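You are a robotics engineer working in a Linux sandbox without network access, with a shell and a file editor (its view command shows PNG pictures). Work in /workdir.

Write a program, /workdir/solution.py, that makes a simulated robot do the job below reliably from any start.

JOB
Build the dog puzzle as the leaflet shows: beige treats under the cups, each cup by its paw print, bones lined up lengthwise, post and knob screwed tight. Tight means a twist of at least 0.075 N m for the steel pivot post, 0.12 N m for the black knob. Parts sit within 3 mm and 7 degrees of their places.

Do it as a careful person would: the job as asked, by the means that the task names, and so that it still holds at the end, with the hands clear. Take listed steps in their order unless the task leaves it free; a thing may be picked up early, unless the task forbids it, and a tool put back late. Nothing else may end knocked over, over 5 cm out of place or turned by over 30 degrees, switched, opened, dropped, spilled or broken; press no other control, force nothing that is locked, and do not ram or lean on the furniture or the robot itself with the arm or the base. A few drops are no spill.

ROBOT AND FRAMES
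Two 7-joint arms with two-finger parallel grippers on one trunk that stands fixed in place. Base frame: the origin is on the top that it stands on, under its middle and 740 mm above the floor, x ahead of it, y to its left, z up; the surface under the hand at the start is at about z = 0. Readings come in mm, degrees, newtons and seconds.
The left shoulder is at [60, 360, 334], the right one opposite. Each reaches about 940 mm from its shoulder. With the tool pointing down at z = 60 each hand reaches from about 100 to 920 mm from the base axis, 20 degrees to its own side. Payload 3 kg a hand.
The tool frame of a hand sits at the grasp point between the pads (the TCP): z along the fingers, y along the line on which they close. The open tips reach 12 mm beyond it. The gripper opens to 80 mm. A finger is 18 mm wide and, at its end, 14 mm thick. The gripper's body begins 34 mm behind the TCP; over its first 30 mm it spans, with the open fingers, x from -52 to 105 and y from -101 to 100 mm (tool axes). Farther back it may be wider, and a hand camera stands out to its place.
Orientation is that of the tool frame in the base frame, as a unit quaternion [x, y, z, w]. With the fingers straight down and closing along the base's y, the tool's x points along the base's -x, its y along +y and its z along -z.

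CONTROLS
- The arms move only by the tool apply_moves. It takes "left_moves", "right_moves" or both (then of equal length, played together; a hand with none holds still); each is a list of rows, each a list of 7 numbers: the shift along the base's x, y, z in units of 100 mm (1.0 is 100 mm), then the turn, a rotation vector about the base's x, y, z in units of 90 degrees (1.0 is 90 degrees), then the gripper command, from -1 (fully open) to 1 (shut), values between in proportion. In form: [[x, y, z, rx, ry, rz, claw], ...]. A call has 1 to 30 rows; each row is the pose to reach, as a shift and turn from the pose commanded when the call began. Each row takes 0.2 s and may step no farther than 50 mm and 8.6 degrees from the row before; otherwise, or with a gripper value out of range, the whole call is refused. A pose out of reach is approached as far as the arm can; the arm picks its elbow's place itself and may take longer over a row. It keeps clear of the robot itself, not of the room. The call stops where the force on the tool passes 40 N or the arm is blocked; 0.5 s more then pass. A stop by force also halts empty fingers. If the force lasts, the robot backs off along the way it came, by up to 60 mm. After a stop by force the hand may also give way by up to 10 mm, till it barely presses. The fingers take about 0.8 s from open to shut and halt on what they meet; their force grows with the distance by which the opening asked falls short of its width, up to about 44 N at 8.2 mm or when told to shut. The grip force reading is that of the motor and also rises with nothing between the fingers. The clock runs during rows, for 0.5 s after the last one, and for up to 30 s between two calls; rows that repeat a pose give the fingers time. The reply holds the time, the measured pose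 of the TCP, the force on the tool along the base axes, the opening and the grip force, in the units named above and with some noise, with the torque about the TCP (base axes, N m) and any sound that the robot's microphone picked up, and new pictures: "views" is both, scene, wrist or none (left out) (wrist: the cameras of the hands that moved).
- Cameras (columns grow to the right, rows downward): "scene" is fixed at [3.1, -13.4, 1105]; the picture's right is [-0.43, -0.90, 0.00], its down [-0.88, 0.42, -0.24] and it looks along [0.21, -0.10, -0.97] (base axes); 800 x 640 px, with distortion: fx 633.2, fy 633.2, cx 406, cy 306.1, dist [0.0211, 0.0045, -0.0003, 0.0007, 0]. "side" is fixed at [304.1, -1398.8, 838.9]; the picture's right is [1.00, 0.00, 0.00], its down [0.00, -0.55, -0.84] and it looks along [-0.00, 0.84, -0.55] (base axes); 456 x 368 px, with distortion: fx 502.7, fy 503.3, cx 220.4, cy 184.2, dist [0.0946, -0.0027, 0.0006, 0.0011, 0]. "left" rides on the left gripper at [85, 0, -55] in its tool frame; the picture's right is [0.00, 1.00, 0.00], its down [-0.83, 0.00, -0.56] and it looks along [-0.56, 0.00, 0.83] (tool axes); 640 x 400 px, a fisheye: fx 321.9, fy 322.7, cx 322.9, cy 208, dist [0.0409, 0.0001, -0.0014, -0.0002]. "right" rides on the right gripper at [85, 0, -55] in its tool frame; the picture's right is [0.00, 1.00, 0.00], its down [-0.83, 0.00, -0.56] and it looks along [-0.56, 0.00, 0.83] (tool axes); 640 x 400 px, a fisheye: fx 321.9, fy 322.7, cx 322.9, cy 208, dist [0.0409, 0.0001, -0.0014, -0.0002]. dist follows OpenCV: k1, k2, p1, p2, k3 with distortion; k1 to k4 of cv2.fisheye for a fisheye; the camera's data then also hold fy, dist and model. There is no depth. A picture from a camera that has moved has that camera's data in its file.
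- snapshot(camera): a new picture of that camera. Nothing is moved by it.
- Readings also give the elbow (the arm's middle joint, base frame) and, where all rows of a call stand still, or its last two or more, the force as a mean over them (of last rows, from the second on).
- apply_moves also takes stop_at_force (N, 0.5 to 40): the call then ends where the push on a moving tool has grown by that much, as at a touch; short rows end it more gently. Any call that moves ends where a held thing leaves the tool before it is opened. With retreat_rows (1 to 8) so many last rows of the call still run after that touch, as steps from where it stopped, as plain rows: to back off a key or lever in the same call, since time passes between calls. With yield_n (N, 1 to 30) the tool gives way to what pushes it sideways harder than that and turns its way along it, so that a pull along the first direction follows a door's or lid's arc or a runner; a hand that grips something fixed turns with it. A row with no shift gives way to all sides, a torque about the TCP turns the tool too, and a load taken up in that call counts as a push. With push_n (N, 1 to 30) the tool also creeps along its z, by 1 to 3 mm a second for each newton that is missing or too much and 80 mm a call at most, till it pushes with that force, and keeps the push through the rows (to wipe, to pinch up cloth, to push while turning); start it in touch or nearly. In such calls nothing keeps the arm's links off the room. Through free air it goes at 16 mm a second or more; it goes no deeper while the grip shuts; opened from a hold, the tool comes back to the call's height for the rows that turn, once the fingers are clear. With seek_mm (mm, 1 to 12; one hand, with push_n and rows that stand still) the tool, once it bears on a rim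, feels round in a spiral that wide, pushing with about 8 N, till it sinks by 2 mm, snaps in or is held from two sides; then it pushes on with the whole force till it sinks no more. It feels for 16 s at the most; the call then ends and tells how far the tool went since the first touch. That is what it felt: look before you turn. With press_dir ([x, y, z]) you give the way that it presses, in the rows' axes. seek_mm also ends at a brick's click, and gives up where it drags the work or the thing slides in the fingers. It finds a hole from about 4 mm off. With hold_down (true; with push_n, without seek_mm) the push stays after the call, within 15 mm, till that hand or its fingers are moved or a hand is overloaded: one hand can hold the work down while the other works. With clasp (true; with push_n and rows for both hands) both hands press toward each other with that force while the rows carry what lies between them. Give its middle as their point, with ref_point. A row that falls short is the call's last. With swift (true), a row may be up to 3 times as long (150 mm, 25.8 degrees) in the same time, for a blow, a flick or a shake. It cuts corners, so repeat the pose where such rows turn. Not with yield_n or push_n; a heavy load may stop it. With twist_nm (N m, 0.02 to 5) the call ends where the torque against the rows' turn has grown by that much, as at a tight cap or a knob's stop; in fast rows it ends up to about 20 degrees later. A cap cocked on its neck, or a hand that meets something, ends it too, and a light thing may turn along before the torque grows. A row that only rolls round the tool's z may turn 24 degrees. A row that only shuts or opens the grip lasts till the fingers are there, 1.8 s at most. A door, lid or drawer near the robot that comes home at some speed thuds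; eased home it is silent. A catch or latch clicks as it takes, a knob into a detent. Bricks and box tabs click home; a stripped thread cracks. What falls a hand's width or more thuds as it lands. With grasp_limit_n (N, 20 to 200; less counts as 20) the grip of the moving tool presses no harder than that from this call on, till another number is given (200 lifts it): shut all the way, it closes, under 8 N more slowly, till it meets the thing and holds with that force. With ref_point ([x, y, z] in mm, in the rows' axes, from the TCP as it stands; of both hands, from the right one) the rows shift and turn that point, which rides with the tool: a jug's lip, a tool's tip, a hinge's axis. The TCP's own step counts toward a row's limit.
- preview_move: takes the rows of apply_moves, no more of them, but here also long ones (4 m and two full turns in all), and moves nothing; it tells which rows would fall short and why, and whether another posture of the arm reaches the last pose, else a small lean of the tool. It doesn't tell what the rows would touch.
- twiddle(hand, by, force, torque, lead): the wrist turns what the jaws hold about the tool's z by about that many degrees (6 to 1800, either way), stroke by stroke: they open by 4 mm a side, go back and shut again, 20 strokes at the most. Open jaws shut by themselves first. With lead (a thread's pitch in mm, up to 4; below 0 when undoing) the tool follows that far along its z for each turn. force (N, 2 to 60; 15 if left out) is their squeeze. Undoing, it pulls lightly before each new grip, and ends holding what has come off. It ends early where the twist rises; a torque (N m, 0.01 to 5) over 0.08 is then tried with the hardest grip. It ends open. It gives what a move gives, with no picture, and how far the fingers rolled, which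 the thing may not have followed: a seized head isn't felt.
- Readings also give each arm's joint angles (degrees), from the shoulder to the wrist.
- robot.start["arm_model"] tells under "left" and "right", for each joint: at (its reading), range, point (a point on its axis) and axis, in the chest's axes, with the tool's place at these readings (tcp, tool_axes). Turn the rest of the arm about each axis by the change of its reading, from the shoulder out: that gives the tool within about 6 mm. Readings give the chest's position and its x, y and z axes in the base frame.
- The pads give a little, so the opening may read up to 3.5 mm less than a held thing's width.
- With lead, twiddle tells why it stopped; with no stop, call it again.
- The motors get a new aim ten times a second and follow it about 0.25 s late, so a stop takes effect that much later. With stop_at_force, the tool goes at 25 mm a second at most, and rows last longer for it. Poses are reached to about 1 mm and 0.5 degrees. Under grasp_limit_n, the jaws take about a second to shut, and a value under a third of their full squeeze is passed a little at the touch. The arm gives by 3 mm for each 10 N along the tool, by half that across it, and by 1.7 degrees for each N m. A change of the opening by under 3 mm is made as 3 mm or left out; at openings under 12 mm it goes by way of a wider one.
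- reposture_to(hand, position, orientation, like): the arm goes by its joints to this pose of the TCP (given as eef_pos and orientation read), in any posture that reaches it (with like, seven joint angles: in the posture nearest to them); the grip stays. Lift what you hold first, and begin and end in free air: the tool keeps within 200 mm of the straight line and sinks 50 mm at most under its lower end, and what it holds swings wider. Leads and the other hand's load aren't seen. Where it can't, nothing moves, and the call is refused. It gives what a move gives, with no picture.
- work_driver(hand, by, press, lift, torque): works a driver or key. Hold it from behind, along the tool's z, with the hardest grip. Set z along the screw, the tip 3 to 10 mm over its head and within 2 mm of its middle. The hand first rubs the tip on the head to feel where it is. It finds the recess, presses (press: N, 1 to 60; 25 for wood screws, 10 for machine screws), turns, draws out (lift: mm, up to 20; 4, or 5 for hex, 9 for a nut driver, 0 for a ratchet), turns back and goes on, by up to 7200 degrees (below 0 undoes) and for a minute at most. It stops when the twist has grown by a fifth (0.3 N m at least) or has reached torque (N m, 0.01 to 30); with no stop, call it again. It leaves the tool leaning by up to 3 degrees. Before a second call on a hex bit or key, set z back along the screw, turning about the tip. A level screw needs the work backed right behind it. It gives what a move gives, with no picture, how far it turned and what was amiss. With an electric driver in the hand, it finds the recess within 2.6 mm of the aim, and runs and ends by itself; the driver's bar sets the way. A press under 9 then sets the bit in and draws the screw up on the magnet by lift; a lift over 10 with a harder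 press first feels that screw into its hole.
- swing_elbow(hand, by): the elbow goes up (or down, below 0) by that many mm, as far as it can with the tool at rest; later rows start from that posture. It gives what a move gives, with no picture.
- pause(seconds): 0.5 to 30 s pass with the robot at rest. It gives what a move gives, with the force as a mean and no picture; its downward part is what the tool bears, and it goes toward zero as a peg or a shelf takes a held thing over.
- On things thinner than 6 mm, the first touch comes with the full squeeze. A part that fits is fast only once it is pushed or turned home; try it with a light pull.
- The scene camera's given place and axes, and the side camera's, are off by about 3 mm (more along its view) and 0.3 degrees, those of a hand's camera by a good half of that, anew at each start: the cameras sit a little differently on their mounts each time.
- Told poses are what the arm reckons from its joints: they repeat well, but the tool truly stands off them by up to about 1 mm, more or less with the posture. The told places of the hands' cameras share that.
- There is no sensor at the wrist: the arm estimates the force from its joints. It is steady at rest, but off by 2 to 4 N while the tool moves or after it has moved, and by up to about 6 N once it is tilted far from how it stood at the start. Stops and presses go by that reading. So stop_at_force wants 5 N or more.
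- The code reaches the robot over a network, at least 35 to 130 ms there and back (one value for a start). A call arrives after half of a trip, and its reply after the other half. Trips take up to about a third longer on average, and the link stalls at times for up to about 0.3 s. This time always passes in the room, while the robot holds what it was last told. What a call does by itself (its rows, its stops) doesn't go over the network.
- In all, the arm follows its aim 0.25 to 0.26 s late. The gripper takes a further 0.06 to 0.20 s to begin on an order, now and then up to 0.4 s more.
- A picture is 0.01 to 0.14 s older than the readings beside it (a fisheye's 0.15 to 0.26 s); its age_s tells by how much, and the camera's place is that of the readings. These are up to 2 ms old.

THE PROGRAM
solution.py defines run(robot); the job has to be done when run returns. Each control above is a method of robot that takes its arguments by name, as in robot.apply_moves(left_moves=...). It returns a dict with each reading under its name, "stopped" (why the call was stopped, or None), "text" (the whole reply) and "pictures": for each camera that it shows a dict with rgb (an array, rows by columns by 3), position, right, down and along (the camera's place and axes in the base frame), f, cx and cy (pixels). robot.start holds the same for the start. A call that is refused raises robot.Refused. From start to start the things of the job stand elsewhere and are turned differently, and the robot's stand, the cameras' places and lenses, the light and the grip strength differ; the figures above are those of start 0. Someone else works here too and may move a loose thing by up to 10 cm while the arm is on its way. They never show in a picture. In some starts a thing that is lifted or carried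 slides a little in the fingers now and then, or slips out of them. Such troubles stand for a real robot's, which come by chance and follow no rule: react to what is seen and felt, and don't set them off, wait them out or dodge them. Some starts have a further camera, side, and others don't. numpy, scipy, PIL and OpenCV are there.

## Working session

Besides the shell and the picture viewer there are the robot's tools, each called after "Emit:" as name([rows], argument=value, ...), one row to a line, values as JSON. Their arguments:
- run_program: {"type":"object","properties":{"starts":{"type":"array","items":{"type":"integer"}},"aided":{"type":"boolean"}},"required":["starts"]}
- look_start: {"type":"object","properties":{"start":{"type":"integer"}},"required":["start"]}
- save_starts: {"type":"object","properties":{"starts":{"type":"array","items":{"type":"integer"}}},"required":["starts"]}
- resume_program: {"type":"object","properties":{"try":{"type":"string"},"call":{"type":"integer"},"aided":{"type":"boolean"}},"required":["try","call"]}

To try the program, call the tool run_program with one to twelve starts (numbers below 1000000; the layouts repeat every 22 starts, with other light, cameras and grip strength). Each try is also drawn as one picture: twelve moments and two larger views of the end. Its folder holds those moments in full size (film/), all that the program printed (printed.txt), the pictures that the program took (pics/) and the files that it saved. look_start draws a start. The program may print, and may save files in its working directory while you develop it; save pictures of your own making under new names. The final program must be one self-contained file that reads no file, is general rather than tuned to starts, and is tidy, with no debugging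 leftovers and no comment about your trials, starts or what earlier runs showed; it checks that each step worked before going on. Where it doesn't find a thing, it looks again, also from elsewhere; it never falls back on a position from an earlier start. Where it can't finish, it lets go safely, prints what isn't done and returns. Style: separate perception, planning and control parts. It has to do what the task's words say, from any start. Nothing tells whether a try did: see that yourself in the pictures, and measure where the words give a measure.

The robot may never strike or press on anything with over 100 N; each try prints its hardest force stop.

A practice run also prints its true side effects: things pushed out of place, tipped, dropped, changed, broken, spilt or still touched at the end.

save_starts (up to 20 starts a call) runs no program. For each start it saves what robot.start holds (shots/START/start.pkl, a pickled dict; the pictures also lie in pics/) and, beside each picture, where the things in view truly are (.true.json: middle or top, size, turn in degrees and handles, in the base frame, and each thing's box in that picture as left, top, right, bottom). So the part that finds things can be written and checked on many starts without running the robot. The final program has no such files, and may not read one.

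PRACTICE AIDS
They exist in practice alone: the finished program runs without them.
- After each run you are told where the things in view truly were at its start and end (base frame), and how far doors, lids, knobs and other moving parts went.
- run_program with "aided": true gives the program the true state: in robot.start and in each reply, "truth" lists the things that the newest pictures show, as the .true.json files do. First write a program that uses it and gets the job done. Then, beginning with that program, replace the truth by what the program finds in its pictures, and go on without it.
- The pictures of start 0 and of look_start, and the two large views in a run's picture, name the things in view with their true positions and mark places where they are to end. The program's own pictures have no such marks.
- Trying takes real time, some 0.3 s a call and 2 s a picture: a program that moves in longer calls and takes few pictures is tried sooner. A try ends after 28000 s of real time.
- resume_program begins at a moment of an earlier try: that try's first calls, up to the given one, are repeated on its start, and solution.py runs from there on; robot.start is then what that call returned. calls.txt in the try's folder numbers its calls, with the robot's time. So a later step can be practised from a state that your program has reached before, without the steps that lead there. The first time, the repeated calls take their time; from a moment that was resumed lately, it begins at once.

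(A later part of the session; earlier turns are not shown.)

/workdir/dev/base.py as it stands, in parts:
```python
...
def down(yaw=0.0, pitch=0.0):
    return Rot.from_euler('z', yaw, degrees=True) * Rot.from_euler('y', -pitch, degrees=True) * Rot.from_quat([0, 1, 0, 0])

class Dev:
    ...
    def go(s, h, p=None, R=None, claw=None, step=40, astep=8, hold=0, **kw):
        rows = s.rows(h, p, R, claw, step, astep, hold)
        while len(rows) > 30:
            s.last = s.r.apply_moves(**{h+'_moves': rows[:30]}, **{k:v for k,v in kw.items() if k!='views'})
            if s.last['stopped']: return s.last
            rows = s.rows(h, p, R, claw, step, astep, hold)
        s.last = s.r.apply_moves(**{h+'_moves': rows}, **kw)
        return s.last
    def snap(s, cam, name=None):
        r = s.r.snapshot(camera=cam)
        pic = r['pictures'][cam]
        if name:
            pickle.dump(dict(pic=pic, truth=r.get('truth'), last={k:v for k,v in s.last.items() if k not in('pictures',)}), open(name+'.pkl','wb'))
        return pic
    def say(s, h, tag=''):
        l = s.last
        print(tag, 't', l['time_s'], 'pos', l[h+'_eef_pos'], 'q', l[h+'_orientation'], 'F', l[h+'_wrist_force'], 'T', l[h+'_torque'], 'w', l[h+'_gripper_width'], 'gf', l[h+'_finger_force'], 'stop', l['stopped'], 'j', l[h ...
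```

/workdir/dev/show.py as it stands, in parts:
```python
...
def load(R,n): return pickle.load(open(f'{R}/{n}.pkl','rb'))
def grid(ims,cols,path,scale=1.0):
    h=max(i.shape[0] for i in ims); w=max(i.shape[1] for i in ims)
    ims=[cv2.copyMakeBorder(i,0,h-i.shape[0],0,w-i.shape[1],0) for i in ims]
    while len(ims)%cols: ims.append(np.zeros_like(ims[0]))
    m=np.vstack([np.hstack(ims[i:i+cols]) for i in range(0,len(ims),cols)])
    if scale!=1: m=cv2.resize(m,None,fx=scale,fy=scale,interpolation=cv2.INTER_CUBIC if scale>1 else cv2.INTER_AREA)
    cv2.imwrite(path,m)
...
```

View /workdir/tmp/a.jpg

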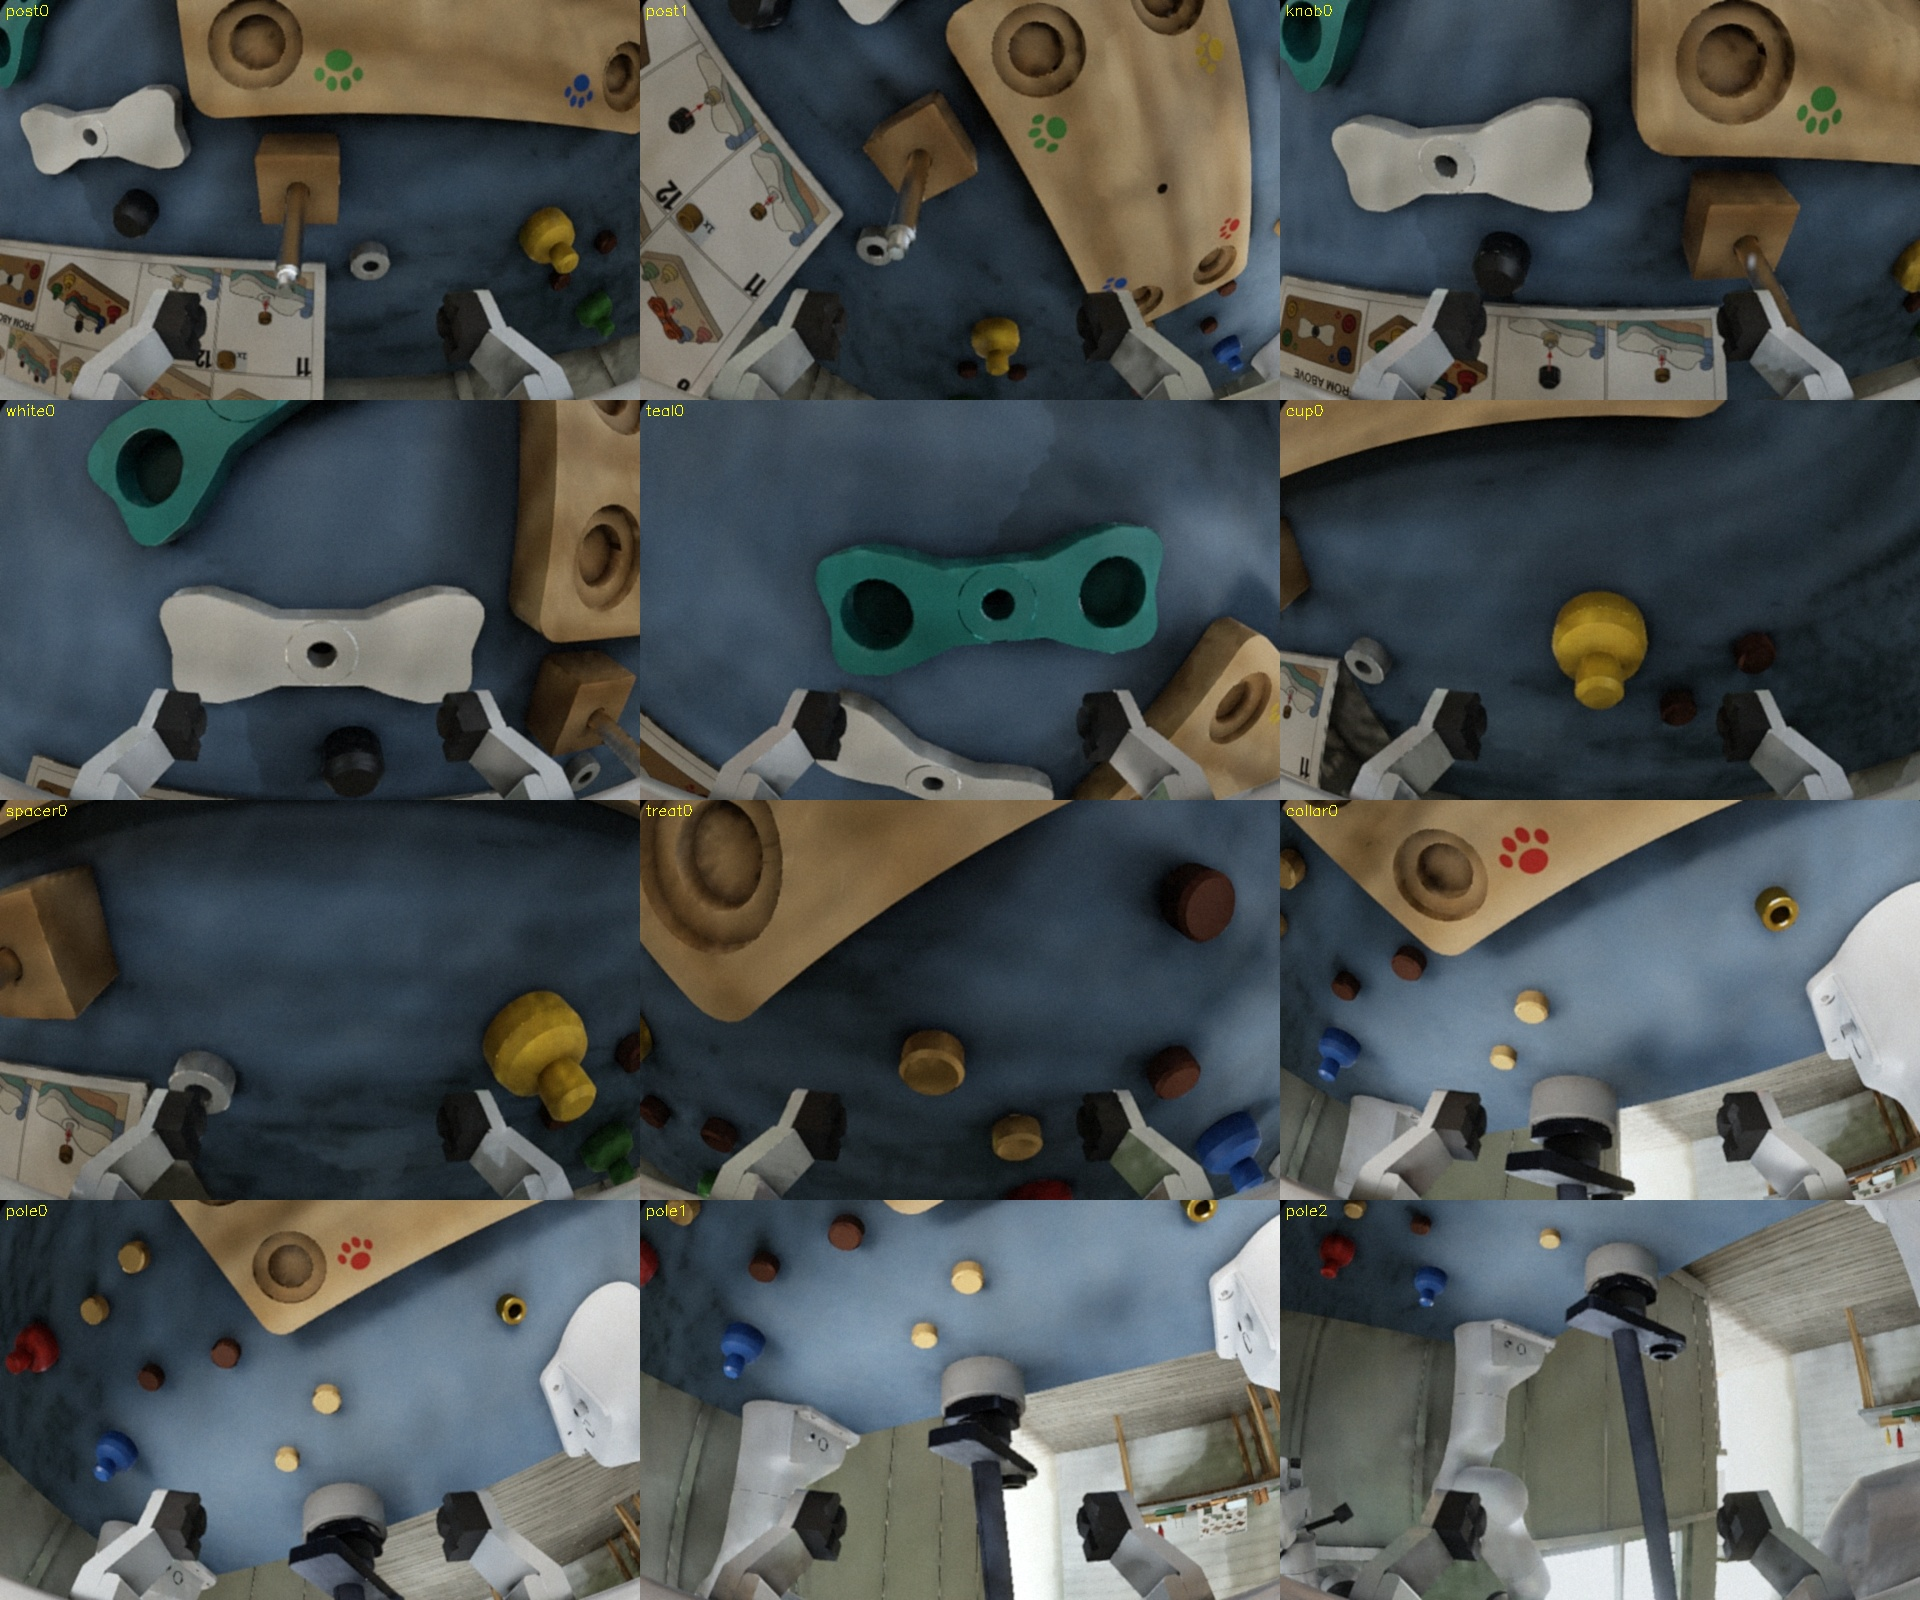

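```bash
cd /workdir; cat > dev/cam.py <<'E'
import numpy as np, cv2, pickle
from scipy.spatial.transform import Rotation as Rot
class Cam:
    def __init__(s,pic,fix=None):
        s.rgb=pic['rgb']; s.p=np.array(pic['position'],float)
        s.R=Rot.from_matrix(np.array([pic['right'],pic['down'],pic['along']]).T).as_matrix()
        if fix is not None:
            s.p=s.p+s.R@fix[:3]; s.R=s.R@Rot.from_rotvec(fix[3:6],degrees=True).as_matrix()
        s.f=np.array([pic['f'],pic.get('fy',pic['f'])]); s.c=np.array([pic['cx'],pic['cy']]); s.k=np.array(pic.get('dist',[0]*5),float); s.fish=pic.get('model')=='fisheye'
    def project(s,P):
        q=(np.asarray(P,float)-s.p)@s.R
        if s.fish:
            r=np.hypot(q[...,0],q[...,1])+1e-12; t=np.arctan2(r,q[...,2]); t2=t*t
            td=t*(1+t2*(s.k[0]+t2*(s.k[1]+t2*(s.k[2]+t2*s.k[3]))))
            return q[...,:2]*(td/r)[...,None]*s.f+s.c
        x=q[...,0]/q[...,2]; y=q[...,1]/q[...,2]; r2=x*x+y*y; k1,k2,p1,p2,k3=s.k
        g=1+r2*(k1+r2*(k2+r2*k3))
        return np.stack([x*g+2*p1*x*y+p2*(r2+2*x*x),y*g+p1*(r2+2*y*y)+2*p2*x*y],-1)*s.f+s.c
    def ray(s,uv):
        m=(np.asarray(uv,float)-s.c)/s.f
        if s.fish:
            td=np.hypot(m[...,0],m[...,1])+1e-12; t=td.copy()
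            for _ in range(8):
                t2=t*t; t=td/(1+t2*(s.k[0]+t2*(s.k[1]+t2*(s.k[2]+t2*s.k[3]))))
            d=np.concatenate([m*(np.sin(t)/td)[...,None],np.cos(t)[...,None]],-1)
        else:
            u=m.copy()
            for _ in range(8):
                r2=(u*u).sum(-1,keepdims=True); u=m/(1+r2*(s.k[0]+r2*s.k[1]))
            d=np.concatenate([u,np.ones(u.shape[:-1]+(1,))],-1); d/=np.linalg.norm(d,axis=-1,keepdims=True)
        return d@s.R.T
    def hit(s,uv,z):
        d=s.ray(uv); return s.p+d*((z-s.p[2])/d[...,2])[...,None]
    def rect(s,o,ex,ey,w,h,res):
        u=(np.arange(int(w/res))+.5)*res-w/2; v=(np.arange(int(h/res))+.5)*res-h/2
        P=np.array(o,float)+u[None,:,None]*np.array(ex,float)+v[:,None,None]*np.array(ey,float)
        uv=s.project(P).astype(np.float32)
        return cv2.remap(s.rgb,uv[...,0],uv[...,1],cv2.INTER_CUBIC)
E
cat > tmp/b1.py <<'E'
import sys; sys.path.insert(0,'dev')
from cam import *; from show import *
from scipy.optimize import least_squares
R='runs/005_start0'
a=np.radians(-89); ex=np.array([np.cos(a),np.sin(a),0]); ey=np.array([-np.sin(a),np.cos(a),0])
obs=[]; ims=[]
for k in range(10):
    D=load(R,f'brd{k}'); c=Cam(D['pic'])
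    im=c.rect((318,-225,30),ex,-ey,340,180,0.25)
    ims.append(im[:,:,::-1].copy())
    f=cv2.GaussianBlur(im.astype(np.float32),(0,0),1.5)+3
    L=np.log(f); ch=np.stack([L[...,0]-L[...,1],L[...,1]-L[...,2]],-1)
    med=np.median(ch[200:500,400:900].reshape(-1,2),0)
    dist=np.linalg.norm(ch-med,axis=-1)
    n,lab,st,cen=cv2.connectedComponentsWithStats((dist>0.3).astype(np.uint8))
    out=[]
    for i in range(1,n):
        x,y=(cen[i]+.5)*.25-[170,90]; y=-y
        if 15<st[i,4]/16<260 and 70<abs(x)<110 and 35<abs(y)<75: out.append((round(x,1),round(y,1),round(st[i,4]/16)))
    print(k,len(out),D['last']['right_eef_pos'],[o for o in out if o[2]>80])
    if k==8: print(sorted(out))
grid([ims[1],ims[8]],1,'tmp/a.jpg',1)
E
python3 tmp/b1.py | sed 's/np.float64//g'
```

```text
0 14 [317.9, -225.8, 200.0] [((-79.9), (60.6), 182), ((77.5), (51.5), 134), ((-80.0), (50.4), 155), ((81.6), (-54.4), 118), ((78.3), (-65.0), 138), ((-79.2), (-66.2), 134)]
1 14 [317.9, -224.9, 200.2] [((-78.8), (61.5), 193), ((-78.7), (51.4), 158), ((78.7), (52.0), 134), ((79.4), (-64.4), 131), ((-78.0), (-65.5), 137)]
2 14 [318.1, -224.3, 200.1] [((-79.3), (62.6), 188), ((-79.2), (52.4), 158), ((78.2), (53.0), 134), ((78.8), (-63.5), 138), ((-78.6), (-64.6), 137)]
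3 12 [319.4, -224.2, 200.3] [((-80.4), (62.1), 183), ((-80.5), (52.0), 157), ((76.9), (52.6), 134), ((78.2), (-54.2), 180), ((77.7), (-64.1), 151), ((-80.2), (-65.1), 135)]
4 14 [317.4, -225.5, 169.9] [((-83.6), (63.3), 134), ((77.0), (53.2), 135), ((-80.4), (52.3), 149), ((77.7), (-53.7), 170), ((77.7), (-63.5), 147), ((-79.9), (-64.6), 133)]
5 10 [318.1, -224.1, 169.8] [((78.6), (52.9), 136), ((-81.3), (-53.7), 117), ((78.3), (-63.5), 119), ((-78.1), (-64.7), 138)]
6 16 [317.8, -225.0, 170.2] [((-78.5), (61.2), 190), ((-78.6), (51.1), 159), ((79.0), (51.9), 134), ((79.8), (-64.5), 129), ((-77.7), (-65.7), 137)]
7 15 [318.4, -225.4, 169.5] [((-80.7), (63.7), 95), ((76.9), (52.0), 134), ((-80.6), (51.1), 152), ((78.0), (-54.7), 155), ((77.8), (-64.7), 136), ((-79.7), (-65.7), 136)]
8 11 [317.6, -224.9, 100.5] [((79.6), (-64.7), 140), ((-78.6), (-65.7), 141)]
[((-88.9), (-58.4), 34), ((-82.5), (-53.0), 39), ((-78.6), (-65.7), 141), ((-75.5), (65.8), 28), ((-74.9), (-52.9), 39), ((75.1), (65.3), 35), ((75.7), (-52.2), 39), ((79.6), (-64.7), 140), ((82.7), (65.4), 34), ((83.3), (-52.2), 40), ((89.8), (-57.3), 38)]
9 11 [297.9, -124.7, 69.8] [((77.0), (64.5), 90), ((80.6), (53.3), 132), ((-78.0), (52.5), 153), ((-77.4), (-65.4), 138)]
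```

View /workdir/tmp/a.jpg

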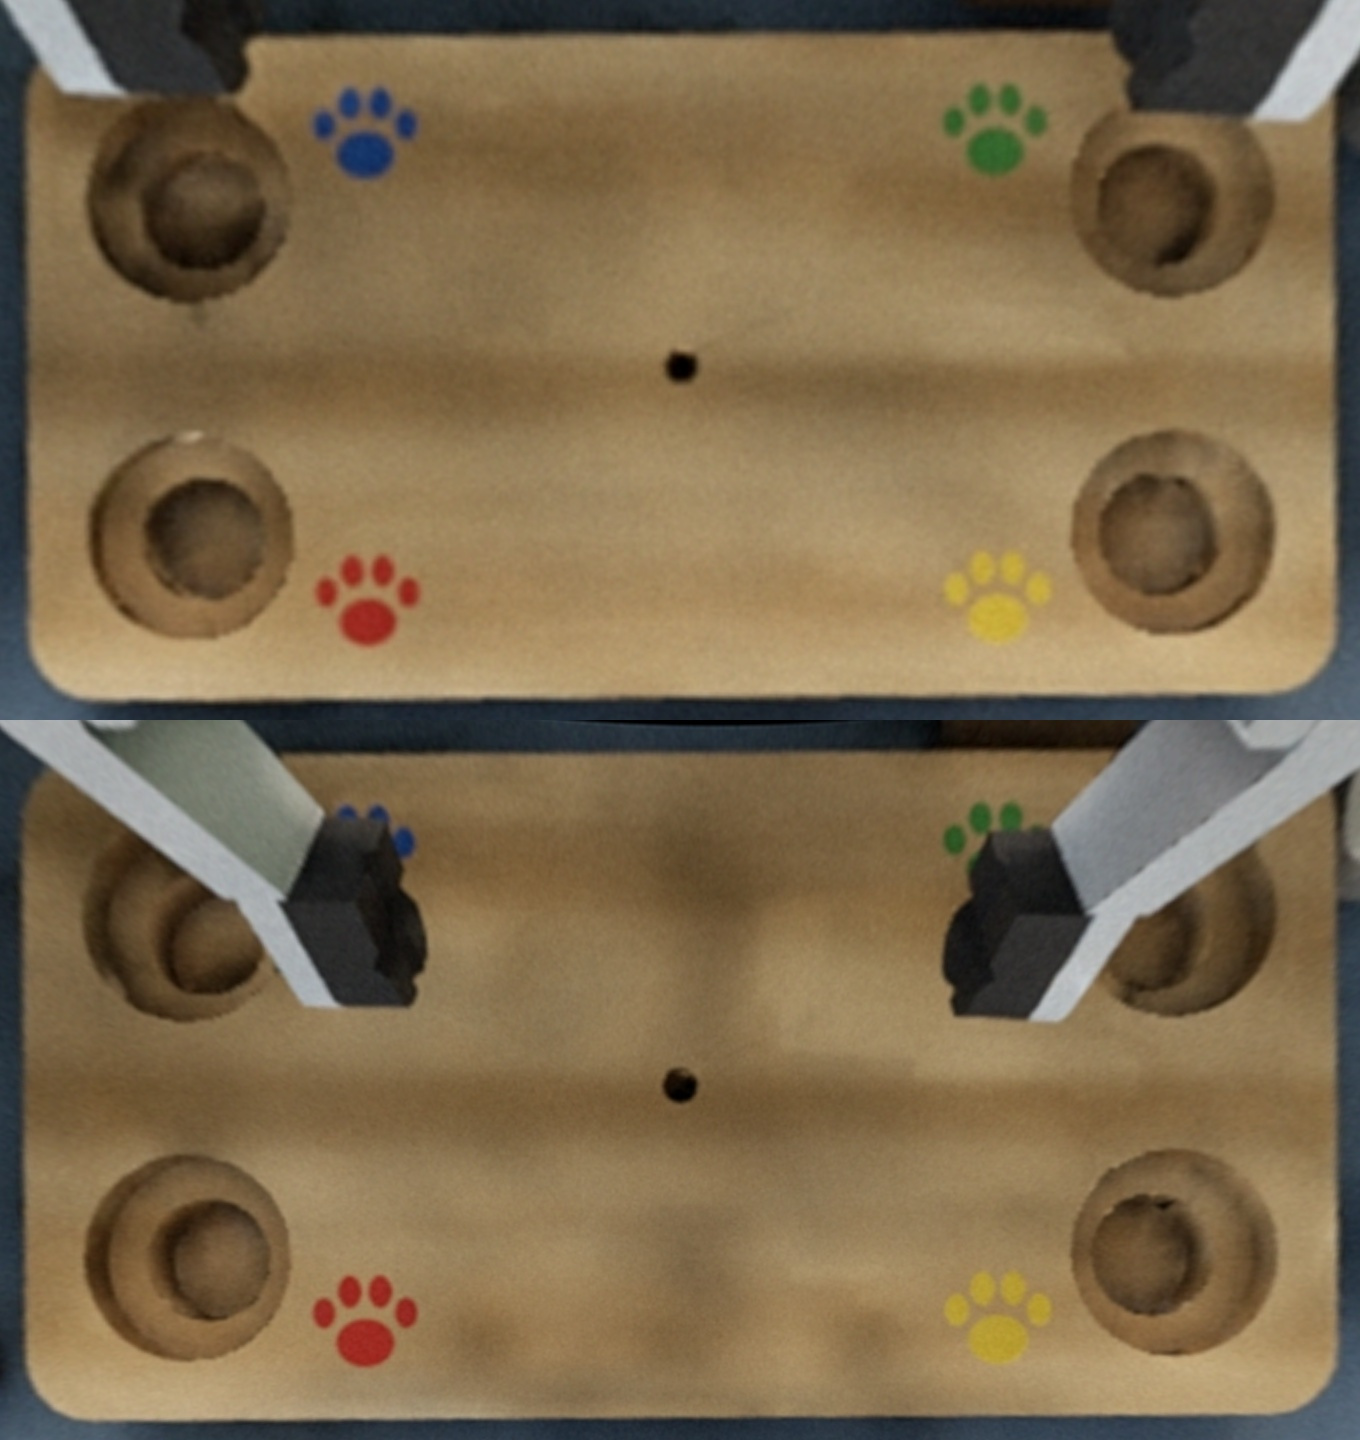

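```bash
cd /workdir; cat > dev/meas.py <<'E'
import sys; sys.path.insert(0,'dev')
from cam import *; from show import *
from scipy.optimize import least_squares
OPP=np.array([[.33,.33,.33],[1,-1,0],[.5,.5,-1]]).T
def edges(img,uv,nrm,reach):
    st=np.arange(-reach-1,reach+1.01,.5)
    pts=(uv[:,None,:]+st[None,:,None]*nrm[:,None,:]).astype(np.float32)
    pr=cv2.remap(img,pts[...,0],pts[...,1],cv2.INTER_LINEAR)
    g=np.linalg.norm((pr[:,2:]-pr[:,:-2])@OPP,axis=-1)/(pr.mean((1,2))[:,None]+20)
    st=st[1:-1]
    pk=(g[:,1:-1]>=g[:,:-2])&(g[:,1:-1]>=g[:,2:])
    sc=g[:,1:-1]*pk*np.exp(-.5*(st[1:-1]/reach)**2)
    i=sc.argmax(1)+1; r=np.arange(len(uv))
    a,b,c=g[r,i-1],g[r,i],g[r,i+1]
    off=st[i]+.25*(a-c)/np.minimum(a-2*b+c,-1e-9)
    return off,sc.max(1)
def fingermask(c,uv):
    u,v=uv[:,0],uv[:,1]
    return (u>4)&(u<635)&(v>4)&(v<378)&~((v>280)&(((u>60)&(u<216))|((u>428)&(u<585))))
def ellipse(c,a,b,n,z):
    t=np.linspace(0,2*np.pi,n,endpoint=False)
    return np.stack([c[0]+a*np.cos(t),c[1]+b*np.sin(t),np.full(n,z)],1),np.stack([-a*np.sin(t),b*np.cos(t),0*t],1)/max(a,b)
def fit(pics,model,x0,reaches=(6,4,3,2,2),prior=None,draw=None):
    """model(x,k)->(cam,P,T,vis)"""
    imgs=[cv2.GaussianBlur(p['rgb'].astype(np.float32),(0,0),.7) for p in pics]
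    x=np.array(x0,float)
    for reach in reaches:
        data=[]
        for k in range(len(pics)):
            c,P,T,vis=model(x,k,True); uv=c.project(P); t=c.project(P+.1*T)-uv; n=np.stack([t[:,1],-t[:,0]],1); n/=np.linalg.norm(n,axis=1)[:,None]+1e-12
            ok=vis&fingermask(c,uv)
            off,s=edges(imgs[k],uv,n,reach); ok&=s>.03
            data.append((ok,(uv+off[:,None]*n)[ok],n[ok],np.sqrt(np.minimum(s[ok]/.15,1))))
        def res(x):
            o=[]
            for k,(ok,q,n,w) in enumerate(data):
                c,P,T,_=model(x,k,False); o.append(((c.project(P[ok])-q)*n).sum(1)*w)
            if prior is not None: o.append((x-x0)*prior)
            return np.concatenate(o)
        r=least_squares(res,x,loss='cauchy',f_scale=.5,max_nfev=12); x=r.x
    ims=[]
    for k,(ok,q,n,w) in enumerate(data):
        c,P,T,vis=model(x,k,True); uv=c.project(P)[vis]
        ims.append((pics[k]['rgb'],uv))
    return x,np.median(abs(r.fun)),ims
def crop(rgb,uv,S=5,m=15,size=None):
    uv=uv[(uv[:,0]>0)&(uv[:,0]<640)&(uv[:,1]>0)&(uv[:,1]<400)]
    lo=np.maximum(uv.min(0).astype(int)-m,0); hi=uv.max(0).astype(int)+m
    if size: S=size/max(hi-lo)
    im=cv2.resize(rgb[lo[1]:hi[1],lo[0]:hi[0],::-1],None,fx=S,fy=S,interpolation=cv2.INTER_CUBIC)
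    im=np.clip(im.astype(np.float32)*min(2.5,230/np.percentile(im,99.5)),0,255).astype(np.uint8)
    for p in (uv-lo+.5)*S-.5: cv2.circle(im,(int(round(p[0])),int(round(p[1]))),1,(255,0,255),-1)
    return im
E
cat > tmp/b2.py <<'E'
import sys; sys.path.insert(0,'dev')
from meas import *
np.set_printoptions(precision=2,suppress=True,linewidth=150)
R='runs/005_start0'
pics=[load(R,f'brd{k}')['pic'] for k in range(10)]
names='bx by bz yaw tx ty  fx fy fz rx ry rz  pawx pawy  pady pada padb t1x t1y t2x t2y toea toeb wx wy wr hr L W'.split()
x0=[318,-225,30,-89,0,0, 0,0,0,0,0,0, 78,58, -6.5,7,5.8, 3.8,6.2,10.3,.8,2.6,3.8, 122,41,25.5,4,162,82]
def model(x,k,v):
    p=dict(zip(names,x)); c=Cam(pics[k],x[6:12])
    E=[]
    for sx in(-1,1):
        for sy in(-1,1):
            o=np.array([sx*p['pawx'],sy*p['pawy']])
            E.append(ellipse(o+(0,p['pady']),p['pada'],p['padb'],16,0))
            for s in(-1,1):
                E.append(ellipse(o+(s*p['t1x'],p['t1y']),p['toea'],p['toeb'],8,0))
                E.append(ellipse(o+(s*p['t2x'],p['t2y']),p['toea'],p['toeb']*.93,8,0))
            E.append(ellipse((sx*p['wx'],sy*p['wy']),p['wr'],p['wr'],32,0))
    E.append(ellipse((0,0),p['hr'],p['hr'],16,0))
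    for s in(-1,1):
        t=np.linspace(-1,1,30); E.append((np.stack([t*145,0*t+s*p['W'],0*t],1),np.tile([1.,0,0],(30,1))))
        t=np.linspace(-1,1,15); E.append((np.stack([0*t+s*p['L'],t*65,0*t],1),np.tile([0,1.,0],(15,1))))
    P=np.vstack([e[0] for e in E]); T=np.vstack([e[1] for e in E])
    M=Rot.from_euler('zxy',[p['yaw'],p['tx'],p['ty']],degrees=True).as_matrix()
    return c,P@M.T+x[:3],T@M.T,np.ones(len(P),bool)
pr=np.zeros(len(x0)); pr[names.index('pawy')]=0
x,m,ims=fit(pics,model,x0,reaches=(4,3,2,2),prior=pr+.01)
print({n:round(float(v),2) for n,v in zip(names,x)},m)
np.save('tmp/fix0.npy',x[6:12])
# per-view residual pose
for k in range(10):
    def mk(y,_,v):
        z=x.copy(); z[:6]+=y; return model(z,k,v)
    y,m,_=fit([pics[k]],mk,np.zeros(6),reaches=(2,2)); print(k,y,round(m,3))
grid([crop(*ims[8],S=2)],1,'tmp/a.jpg')
E
time python3 tmp/b2.py
```

```text
{'bx': 316.8, 'by': -224.44, 'bz': 30.16, 'yaw': -88.72, 'tx': 0.01, 'ty': 0.09, 'fx': 0.51, 'fy': 0.52, 'fz': 1.59, 'rx': 0.04, 'ry': 0.06, 'rz': 0.07, 'pawx': 78.2, 'pawy': 58.04, 'pady': -5.22, 'pada': 6.92, 'padb': 5.73, 't1x': 3.77, 't1y': 7.46, 't2x': 10.22, 't2y': 2.16, 'toea': 2.56, 'toeb': 3.68, 'wx': 121.96, 'wy': 42.07, 'wr': 25.55, 'hr': 4.03, 'L': 162.35, 'W': 82.28} 0.2410772102691308
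0 [-0.15  0.11 -0.12  0.05 -0.08 -0.14] 0.127
1 [-0.08 -0.14  0.02 -0.02  0.06 -0.15] 0.135
2 [-0.03 -0.17  0.05 -0.04 -0.    0.11] 0.141
3 [-0.2   0.28  0.3  -0.06 -0.02  0.26] 0.14
4 [ 0.1   0.16  0.05  0.03 -0.12  0.03] 0.169
5 [-0.08  0.03 -0.21  0.    0.01  0.05] 0.153
6 [ 0.23 -0.45  0.01  0.1   0.12 -0.02] 0.15
7 [ 0.4   0.28  0.01  0.08 -0.03 -0.17] 0.152
8 [-0.03  0.04 -0.01 -0.    0.06 -0.06] 0.181
9 [ 0.16  0.   -0.16  0.05  0.11 -0.06] 0.262
real	0m10.604s
user	0m12.492s
sys	0m0.164s
```

```bash
cd /workdir; cat >> dev/meas.py <<'E'
def lathe(c,o,prof,hole=None,n=40,axis=None):
    """prof: [(r,z)] bottom to top"""
    prof=np.array(prof,float); o=np.array(o,float)
    M=np.eye(3) if axis is None else Rot.from_rotvec(axis,degrees=True).as_matrix()
    eye=(c.p-o)@M
    P=[];T=[]
    for r,z in prof:
        p,t=ellipse((0,0),r,r,n,z); P.append(p);T.append(t)
    az=np.arctan2(eye[1],eye[0]); D=np.hypot(*eye[:2])
    for (r0,z0),(r1,z1) in zip(prof[:-1],prof[1:]):
        k=(r1-r0)/(z1-z0+1e-6); cs=np.clip((r0+k*(eye[2]-z0))/D,-1,1)
        for s in(-1,1):
            a=az+s*np.arccos(cs); f=np.linspace(.15,.85,4)
            A=np.array([r0*np.cos(a),r0*np.sin(a),z0]);B=np.array([r1*np.cos(a),r1*np.sin(a),z1])
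            P.append(A+f[:,None]*(B-A)); T.append(np.tile((B-A)/(np.linalg.norm(B-A)+1e-9),(4,1)))
    if hole:
        p,t=ellipse((0,0),hole,hole,24,prof[-1,1]); P.append(p);T.append(t)
    P=np.vstack(P);T=np.vstack(T)
    d=eye-P; d/=np.linalg.norm(d,axis=1)[:,None]
    q=P[:,None]+d[:,None]*np.arange(.5,60,.7)[None,:,None]
    vis=~(np.hypot(q[...,0],q[...,1])<np.interp(q[...,2],prof[:,1],prof[:,0],left=0,right=0)-.15).any(1)
    return P@M.T+o,T@M.T,vis
E
cat > tmp/b3.py <<'E'
import sys; sys.path.insert(0,'dev')
from meas import *
np.set_printoptions(precision=2,suppress=True,linewidth=150)
R='runs/005_start0'; fix=np.load('tmp/fix0.npy')
out=[]
def do(name,views,x0,prof,hole=lambda x:None,show=(0,),reaches=(6,4,3,2,2),pr=.1):
    pics=[load(R,v)['pic'] for v in views]
    def model(x,k,v):
        c=Cam(pics[k],fix); return (c,)+lathe(c,(x[0],x[1],0),prof(x[2:]),hole(x[2:]))
    x,m,ims=fit(pics,model,x0,reaches,prior=np.full(len(x0),pr)); print(name,x,round(m,2))
    for k in show: out.append(crop(*ims[k],size=380))
def at(v,uv,z): return list(Cam(load(R,v)['pic'],fix).hit(uv,z)[:2])
do('treat',['treat0','collar0','pole0','brd1'],at('treat0',(292,272),15)+[12.5,15,1.5],lambda x:[(x[0]-x[2],0),(x[0],x[2]),(x[0],x[1]-x[2]),(x[0]-x[2],x[1])])
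do('brown',['treat0','collar0','pole0','pole1'],at('treat0',(562,107),15)+[12.5,15,1.5],lambda x:[(x[0]-x[2],0),(x[0],x[2]),(x[0],x[1]-x[2]),(x[0]-x[2],x[1])])
do('spacer',['cup0','post0','cup1'],at('post0',(370,266),14)+[14,14,6],lambda x:[(x[0],0),(x[0],x[1])],lambda x:x[2],show=(0,1))
do('collar',['collar0','pole0','brd4'],at('collar0',(499,114),14)+[11,14,6],lambda x:[(x[0],0),(x[0],x[1])],lambda x:x[2],show=(0,1))
do('knob',['knob0','white0','post0'],at('knob0',(222,263),12)+[16,24,12,4],lambda x:[(x[0],0),(x[0],x[1]-x[3]),(x[2],x[1])],show=(0,1))
do('cup',['cup0','cup1','spacer0','post0'],[506,-105.5,24,17,19,26,9,10.5,36,49,51],lambda x:[(x[0],0),(x[0],x[1]),(x[2],x[3]),(x[4],x[3]+1),(x[4],x[6]),(x[5],x[6]+1),(x[5],x[7]),(x[5]-1.5,x[8])],show=(0,1,2))
grid(out,4,'tmp/a.jpg')
E
time python3 tmp/b3.py
```

```text
treat [353.37   0.97  12.74  11.5    0.04] 0.41
brown [238.55 -13.85  12.51  12.34   0.13] 0.56
spacer [ 533.32 -269.79   15.99   13.97    6.25] 0.3
collar [ 154.34 -248.91   11.86   13.61    6.37] 0.38
knob [ 483.16 -461.88   16.65   25.96   13.42    4.48] 0.45
cup [ 506.63 -105.6    25.05   15.83   19.97   29.15    9.32   11.12   33.75   47.86   49.69] 0.4
real	0m9.029s
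user	0m9.083s
sys	0m0.092s
```

View /workdir/tmp/a.jpg

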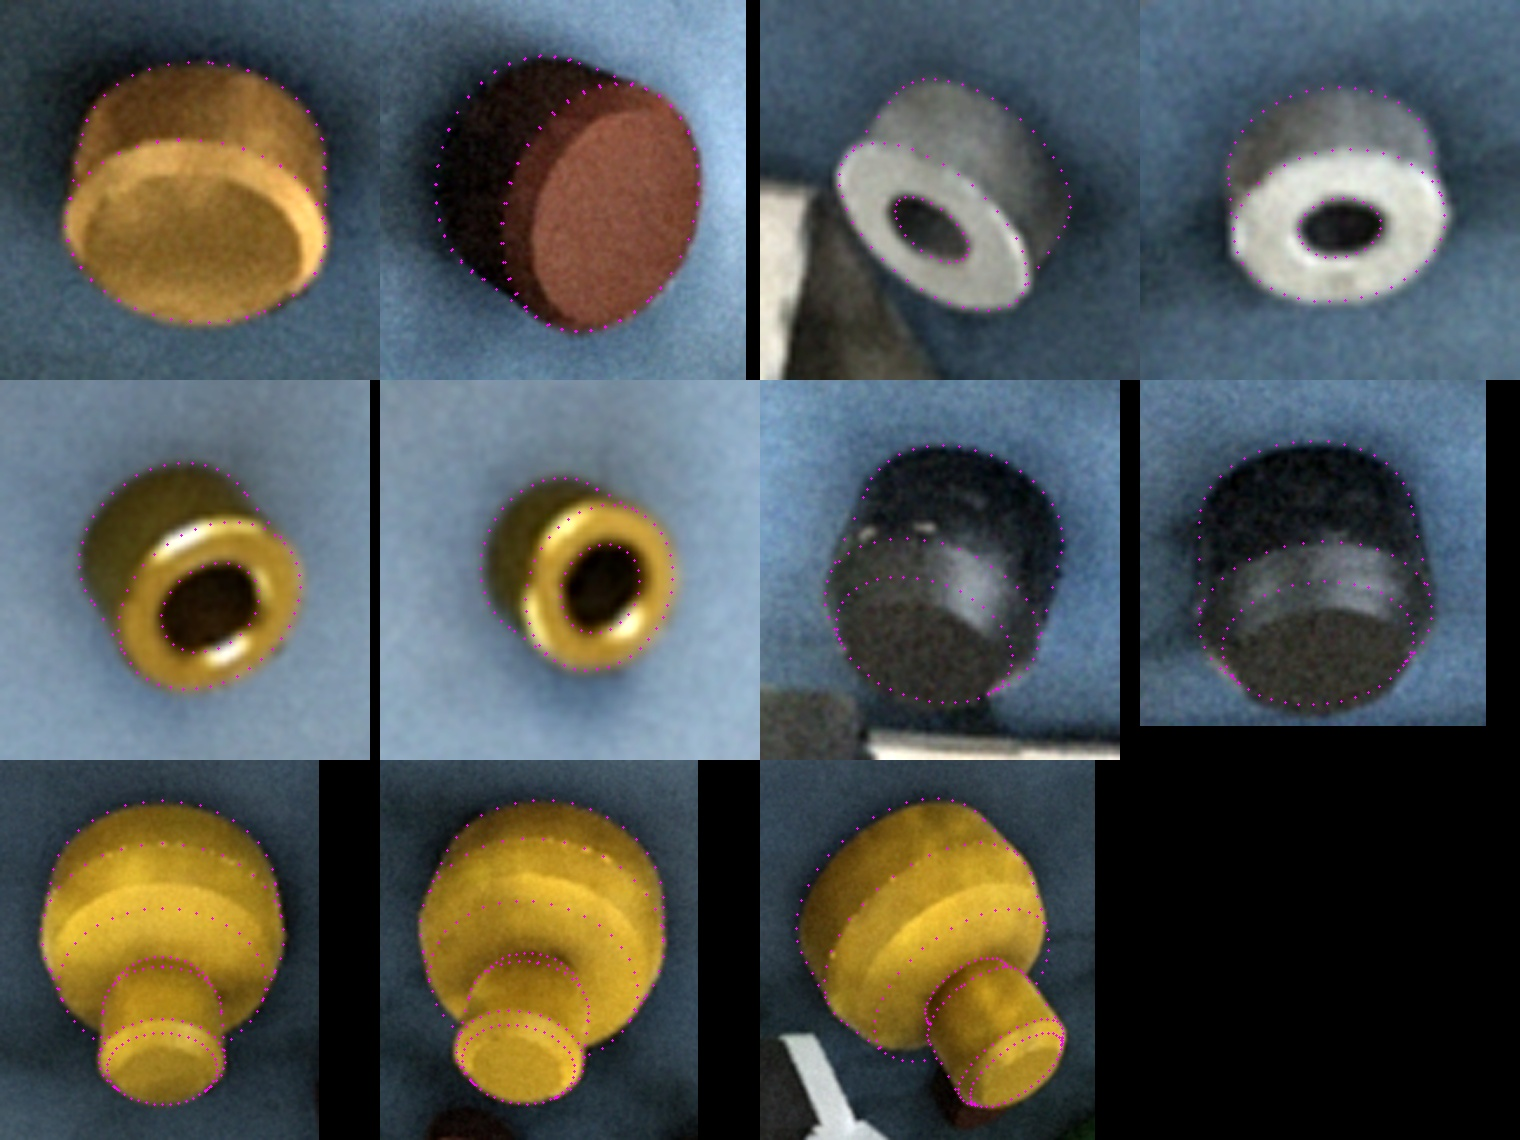

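```bash
cd /workdir; cat > tmp/b4.py <<'E'
exec(open('tmp/b3.py').read().split("do('treat'")[0])
do('treat',['treat0','collar0','pole0','brd1'],[353.3,1,12.5,12,10.5,15],lambda x:[(x[0],0),(x[0],x[1]),(x[2],x[3])],reaches=(2,2,2),show=())
do('knob',['knob0','white0','post0'],[483.1,-461.9,16.6,21,12.5,29],lambda x:[(x[0],0),(x[0],x[1]),(x[2],x[3])],show=(1,),reaches=(3,2,2))
do('cup',['cup0','cup1','spacer0','post0'],[506.6,-105.6,25,15,22,24,10.5,31,48,8.5,51],lambda x:[(x[0],0),(x[0],x[1]),(x[2],x[3]),(x[4],x[5]),(x[4],x[6]),(x[7],x[8])],show=(0,),reaches=(2,2,2))
# post top by triangulation
def tri(obs):
    A=np.zeros((3,3));b=np.zeros(3)
    for v,uv in obs:
        c=Cam(load(R,v)['pic'],fix); d=c.ray(uv); M=np.eye(3)-np.outer(d,d); A+=M;b+=M@c.p
    return np.linalg.solve(A,b)
print('post top',tri([('post0',(287,281)),('post1',(258,252))]))
print('post base',tri([('post0',(298,188)),('post1',(279,157))]))
print('block corners',[Cam(load(R,'post0')['pic'],fix).hit(uv,30) for uv in [(256,160),(338,163),(337,224),(261,221)]])
for v,o,z,a in [('teal0',(300,-508.5),20,-54),('white0',(413,-479.5),14,-90)]:
    c=Cam(load(R,v)['pic'],fix); a=np.radians(a)
    im=c.rect(o+(z,),(np.cos(a),np.sin(a),0),(np.sin(a),-np.cos(a),0),160,70,.2)[:,:,::-1].copy()
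    im=np.clip(im*(1.8 if 'teal' in v else 1.2),0,255).astype(np.uint8)
    for g in range(0,801,50): cv2.line(im,(g,0),(g,349),(0,255,255) if g==400 else (0,90,90),1)
    for g in range(25,350,50): cv2.line(im,(0,g),(799,g),(0,255,255) if g==175 else (0,90,90),1)
    out.append(im)
a=[cv2.resize(np.clip(load(R,v)['pic']['rgb'][80:300,210:350,::-1]*1.5,0,255).astype(np.uint8),None,fx=3,fy=3,interpolation=cv2.INTER_CUBIC) for v in('post0','post1')]
grid(out[2:],1,'tmp/x.png'); grid(out[:2],1,'tmp/y.png')
L=[cv2.imread('tmp/x.png'),cv2.imread('tmp/y.png')]+a
cv2.imwrite('tmp/a.jpg',np.hstack([cv2.copyMakeBorder(i,0,760-i.shape[0],0,0,0) for i in L]))
E
time python3 tmp/b4.py
```

```text
treat [353.1    0.65  12.59  11.72  10.72  14.03] 0.43
knob [ 483.1  -461.79   16.59   21.3    11.65   28.88] 0.37
cup [ 506.6  -105.62   25.04   15.81   22.09   24.21   11.05   31.75   47.97    7.95   51.32] 0.36
post top [ 448.95 -323.31  111.25]
post base [ 450.3  -324.38   29.38]
block corners [array([ 429.97, -349.27,   30.  ]), array([ 432.14, -299.73,   30.  ]), array([ 477.78, -299.13,   30.  ]), array([ 475.64, -350.81,   30.  ])]
real	0m4.890s
user	0m4.972s
sys	0m0.112s
```

View /workdir/tmp/a.jpg

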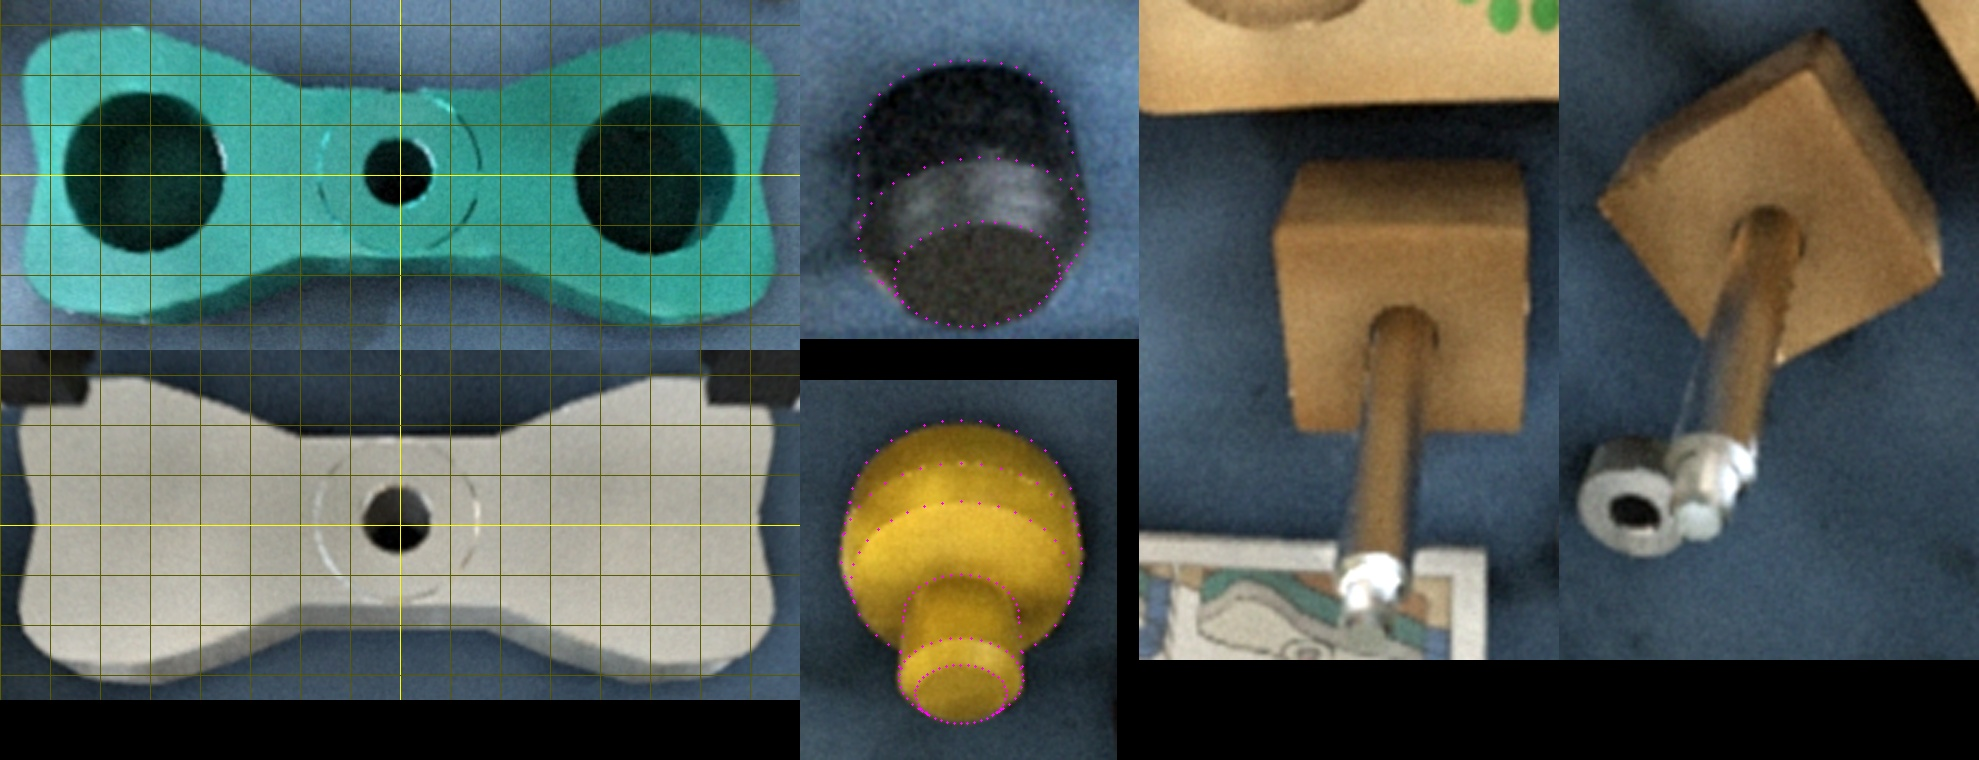

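```bash
cd /workdir; python3 - <<'E'
s=open('dev/base.py').read()
s=s.replace("""'gf', l[h+'_finger_force'], 'stop', l['stopped'], 'j', l[h+'_joint angles'])""","""'gf', l[h+'_finger_force'], 'stop', l['stopped'], {k:v for k,v in l.items() if not k.startswith(('left','right','chest','text','time_s','stopped','pictures','truth'))})""")
s+='''    def fine(s,h,p,R,**kw):
        s.go(h,p,R,**kw); s.go(h,p,R,hold=1)
'''
open('dev/base.py','w').write(s)
E
cat > dev/e4.py <<'E'
def run(robot):
    d = Dev(robot); h='right'
    d.go('left',(400,300,300),down(0))
    d.go(h,(449.5,-323.7,200),down(0),claw=0.0); d.say(h,'above')
    d.go(h,(449.5,-323.7,90),down(0)); d.say(h,'at')
    d.go(h,(449.5,-323.7,90),down(0)); d.say(h,'at')
    d.snap(h,'p0')
    d.go(h,claw=1); d.say(h,'shut')
    d.snap(h,'p1')
    d.go(h,(449.5,-323.7,160),down(0),step=15); d.say(h,'up')
    d.go(h,(380,-330,160),down(0)); d.snap(h,'p2')
    d.go(h,(316.8,-250,130),down(0)); d.snap(h,'p3')
    d.go(h,(316.8,-250,100),down(0),step=2,stop_at_force=6); d.say(h,'touch')
    d.go(h,(316.8,-250,125),down(0)); d.say(h,'up')
    d.fine(h,(316.8,-224.4,122),down(0)); d.say(h,'over'); d.snap(h,'p4')
    d.go(h,(316.8,-224.4,95),down(0),step=2,stop_at_force=6); d.say(h,'in'); d.snap(h,'p5')
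    d.go(h,hold=5,push_n=6); d.say(h,'push')
    for i in range(6):
        d.last=robot.twiddle(hand=h,by=360,force=20,torque=0.1,lead=1.25); d.say(h,'twiddle')
    print(d.last['text'])
    d.snap(h,'p6')
E
cat dev/base.py dev/e4.py > solution.py
```

```text
(no output)
```

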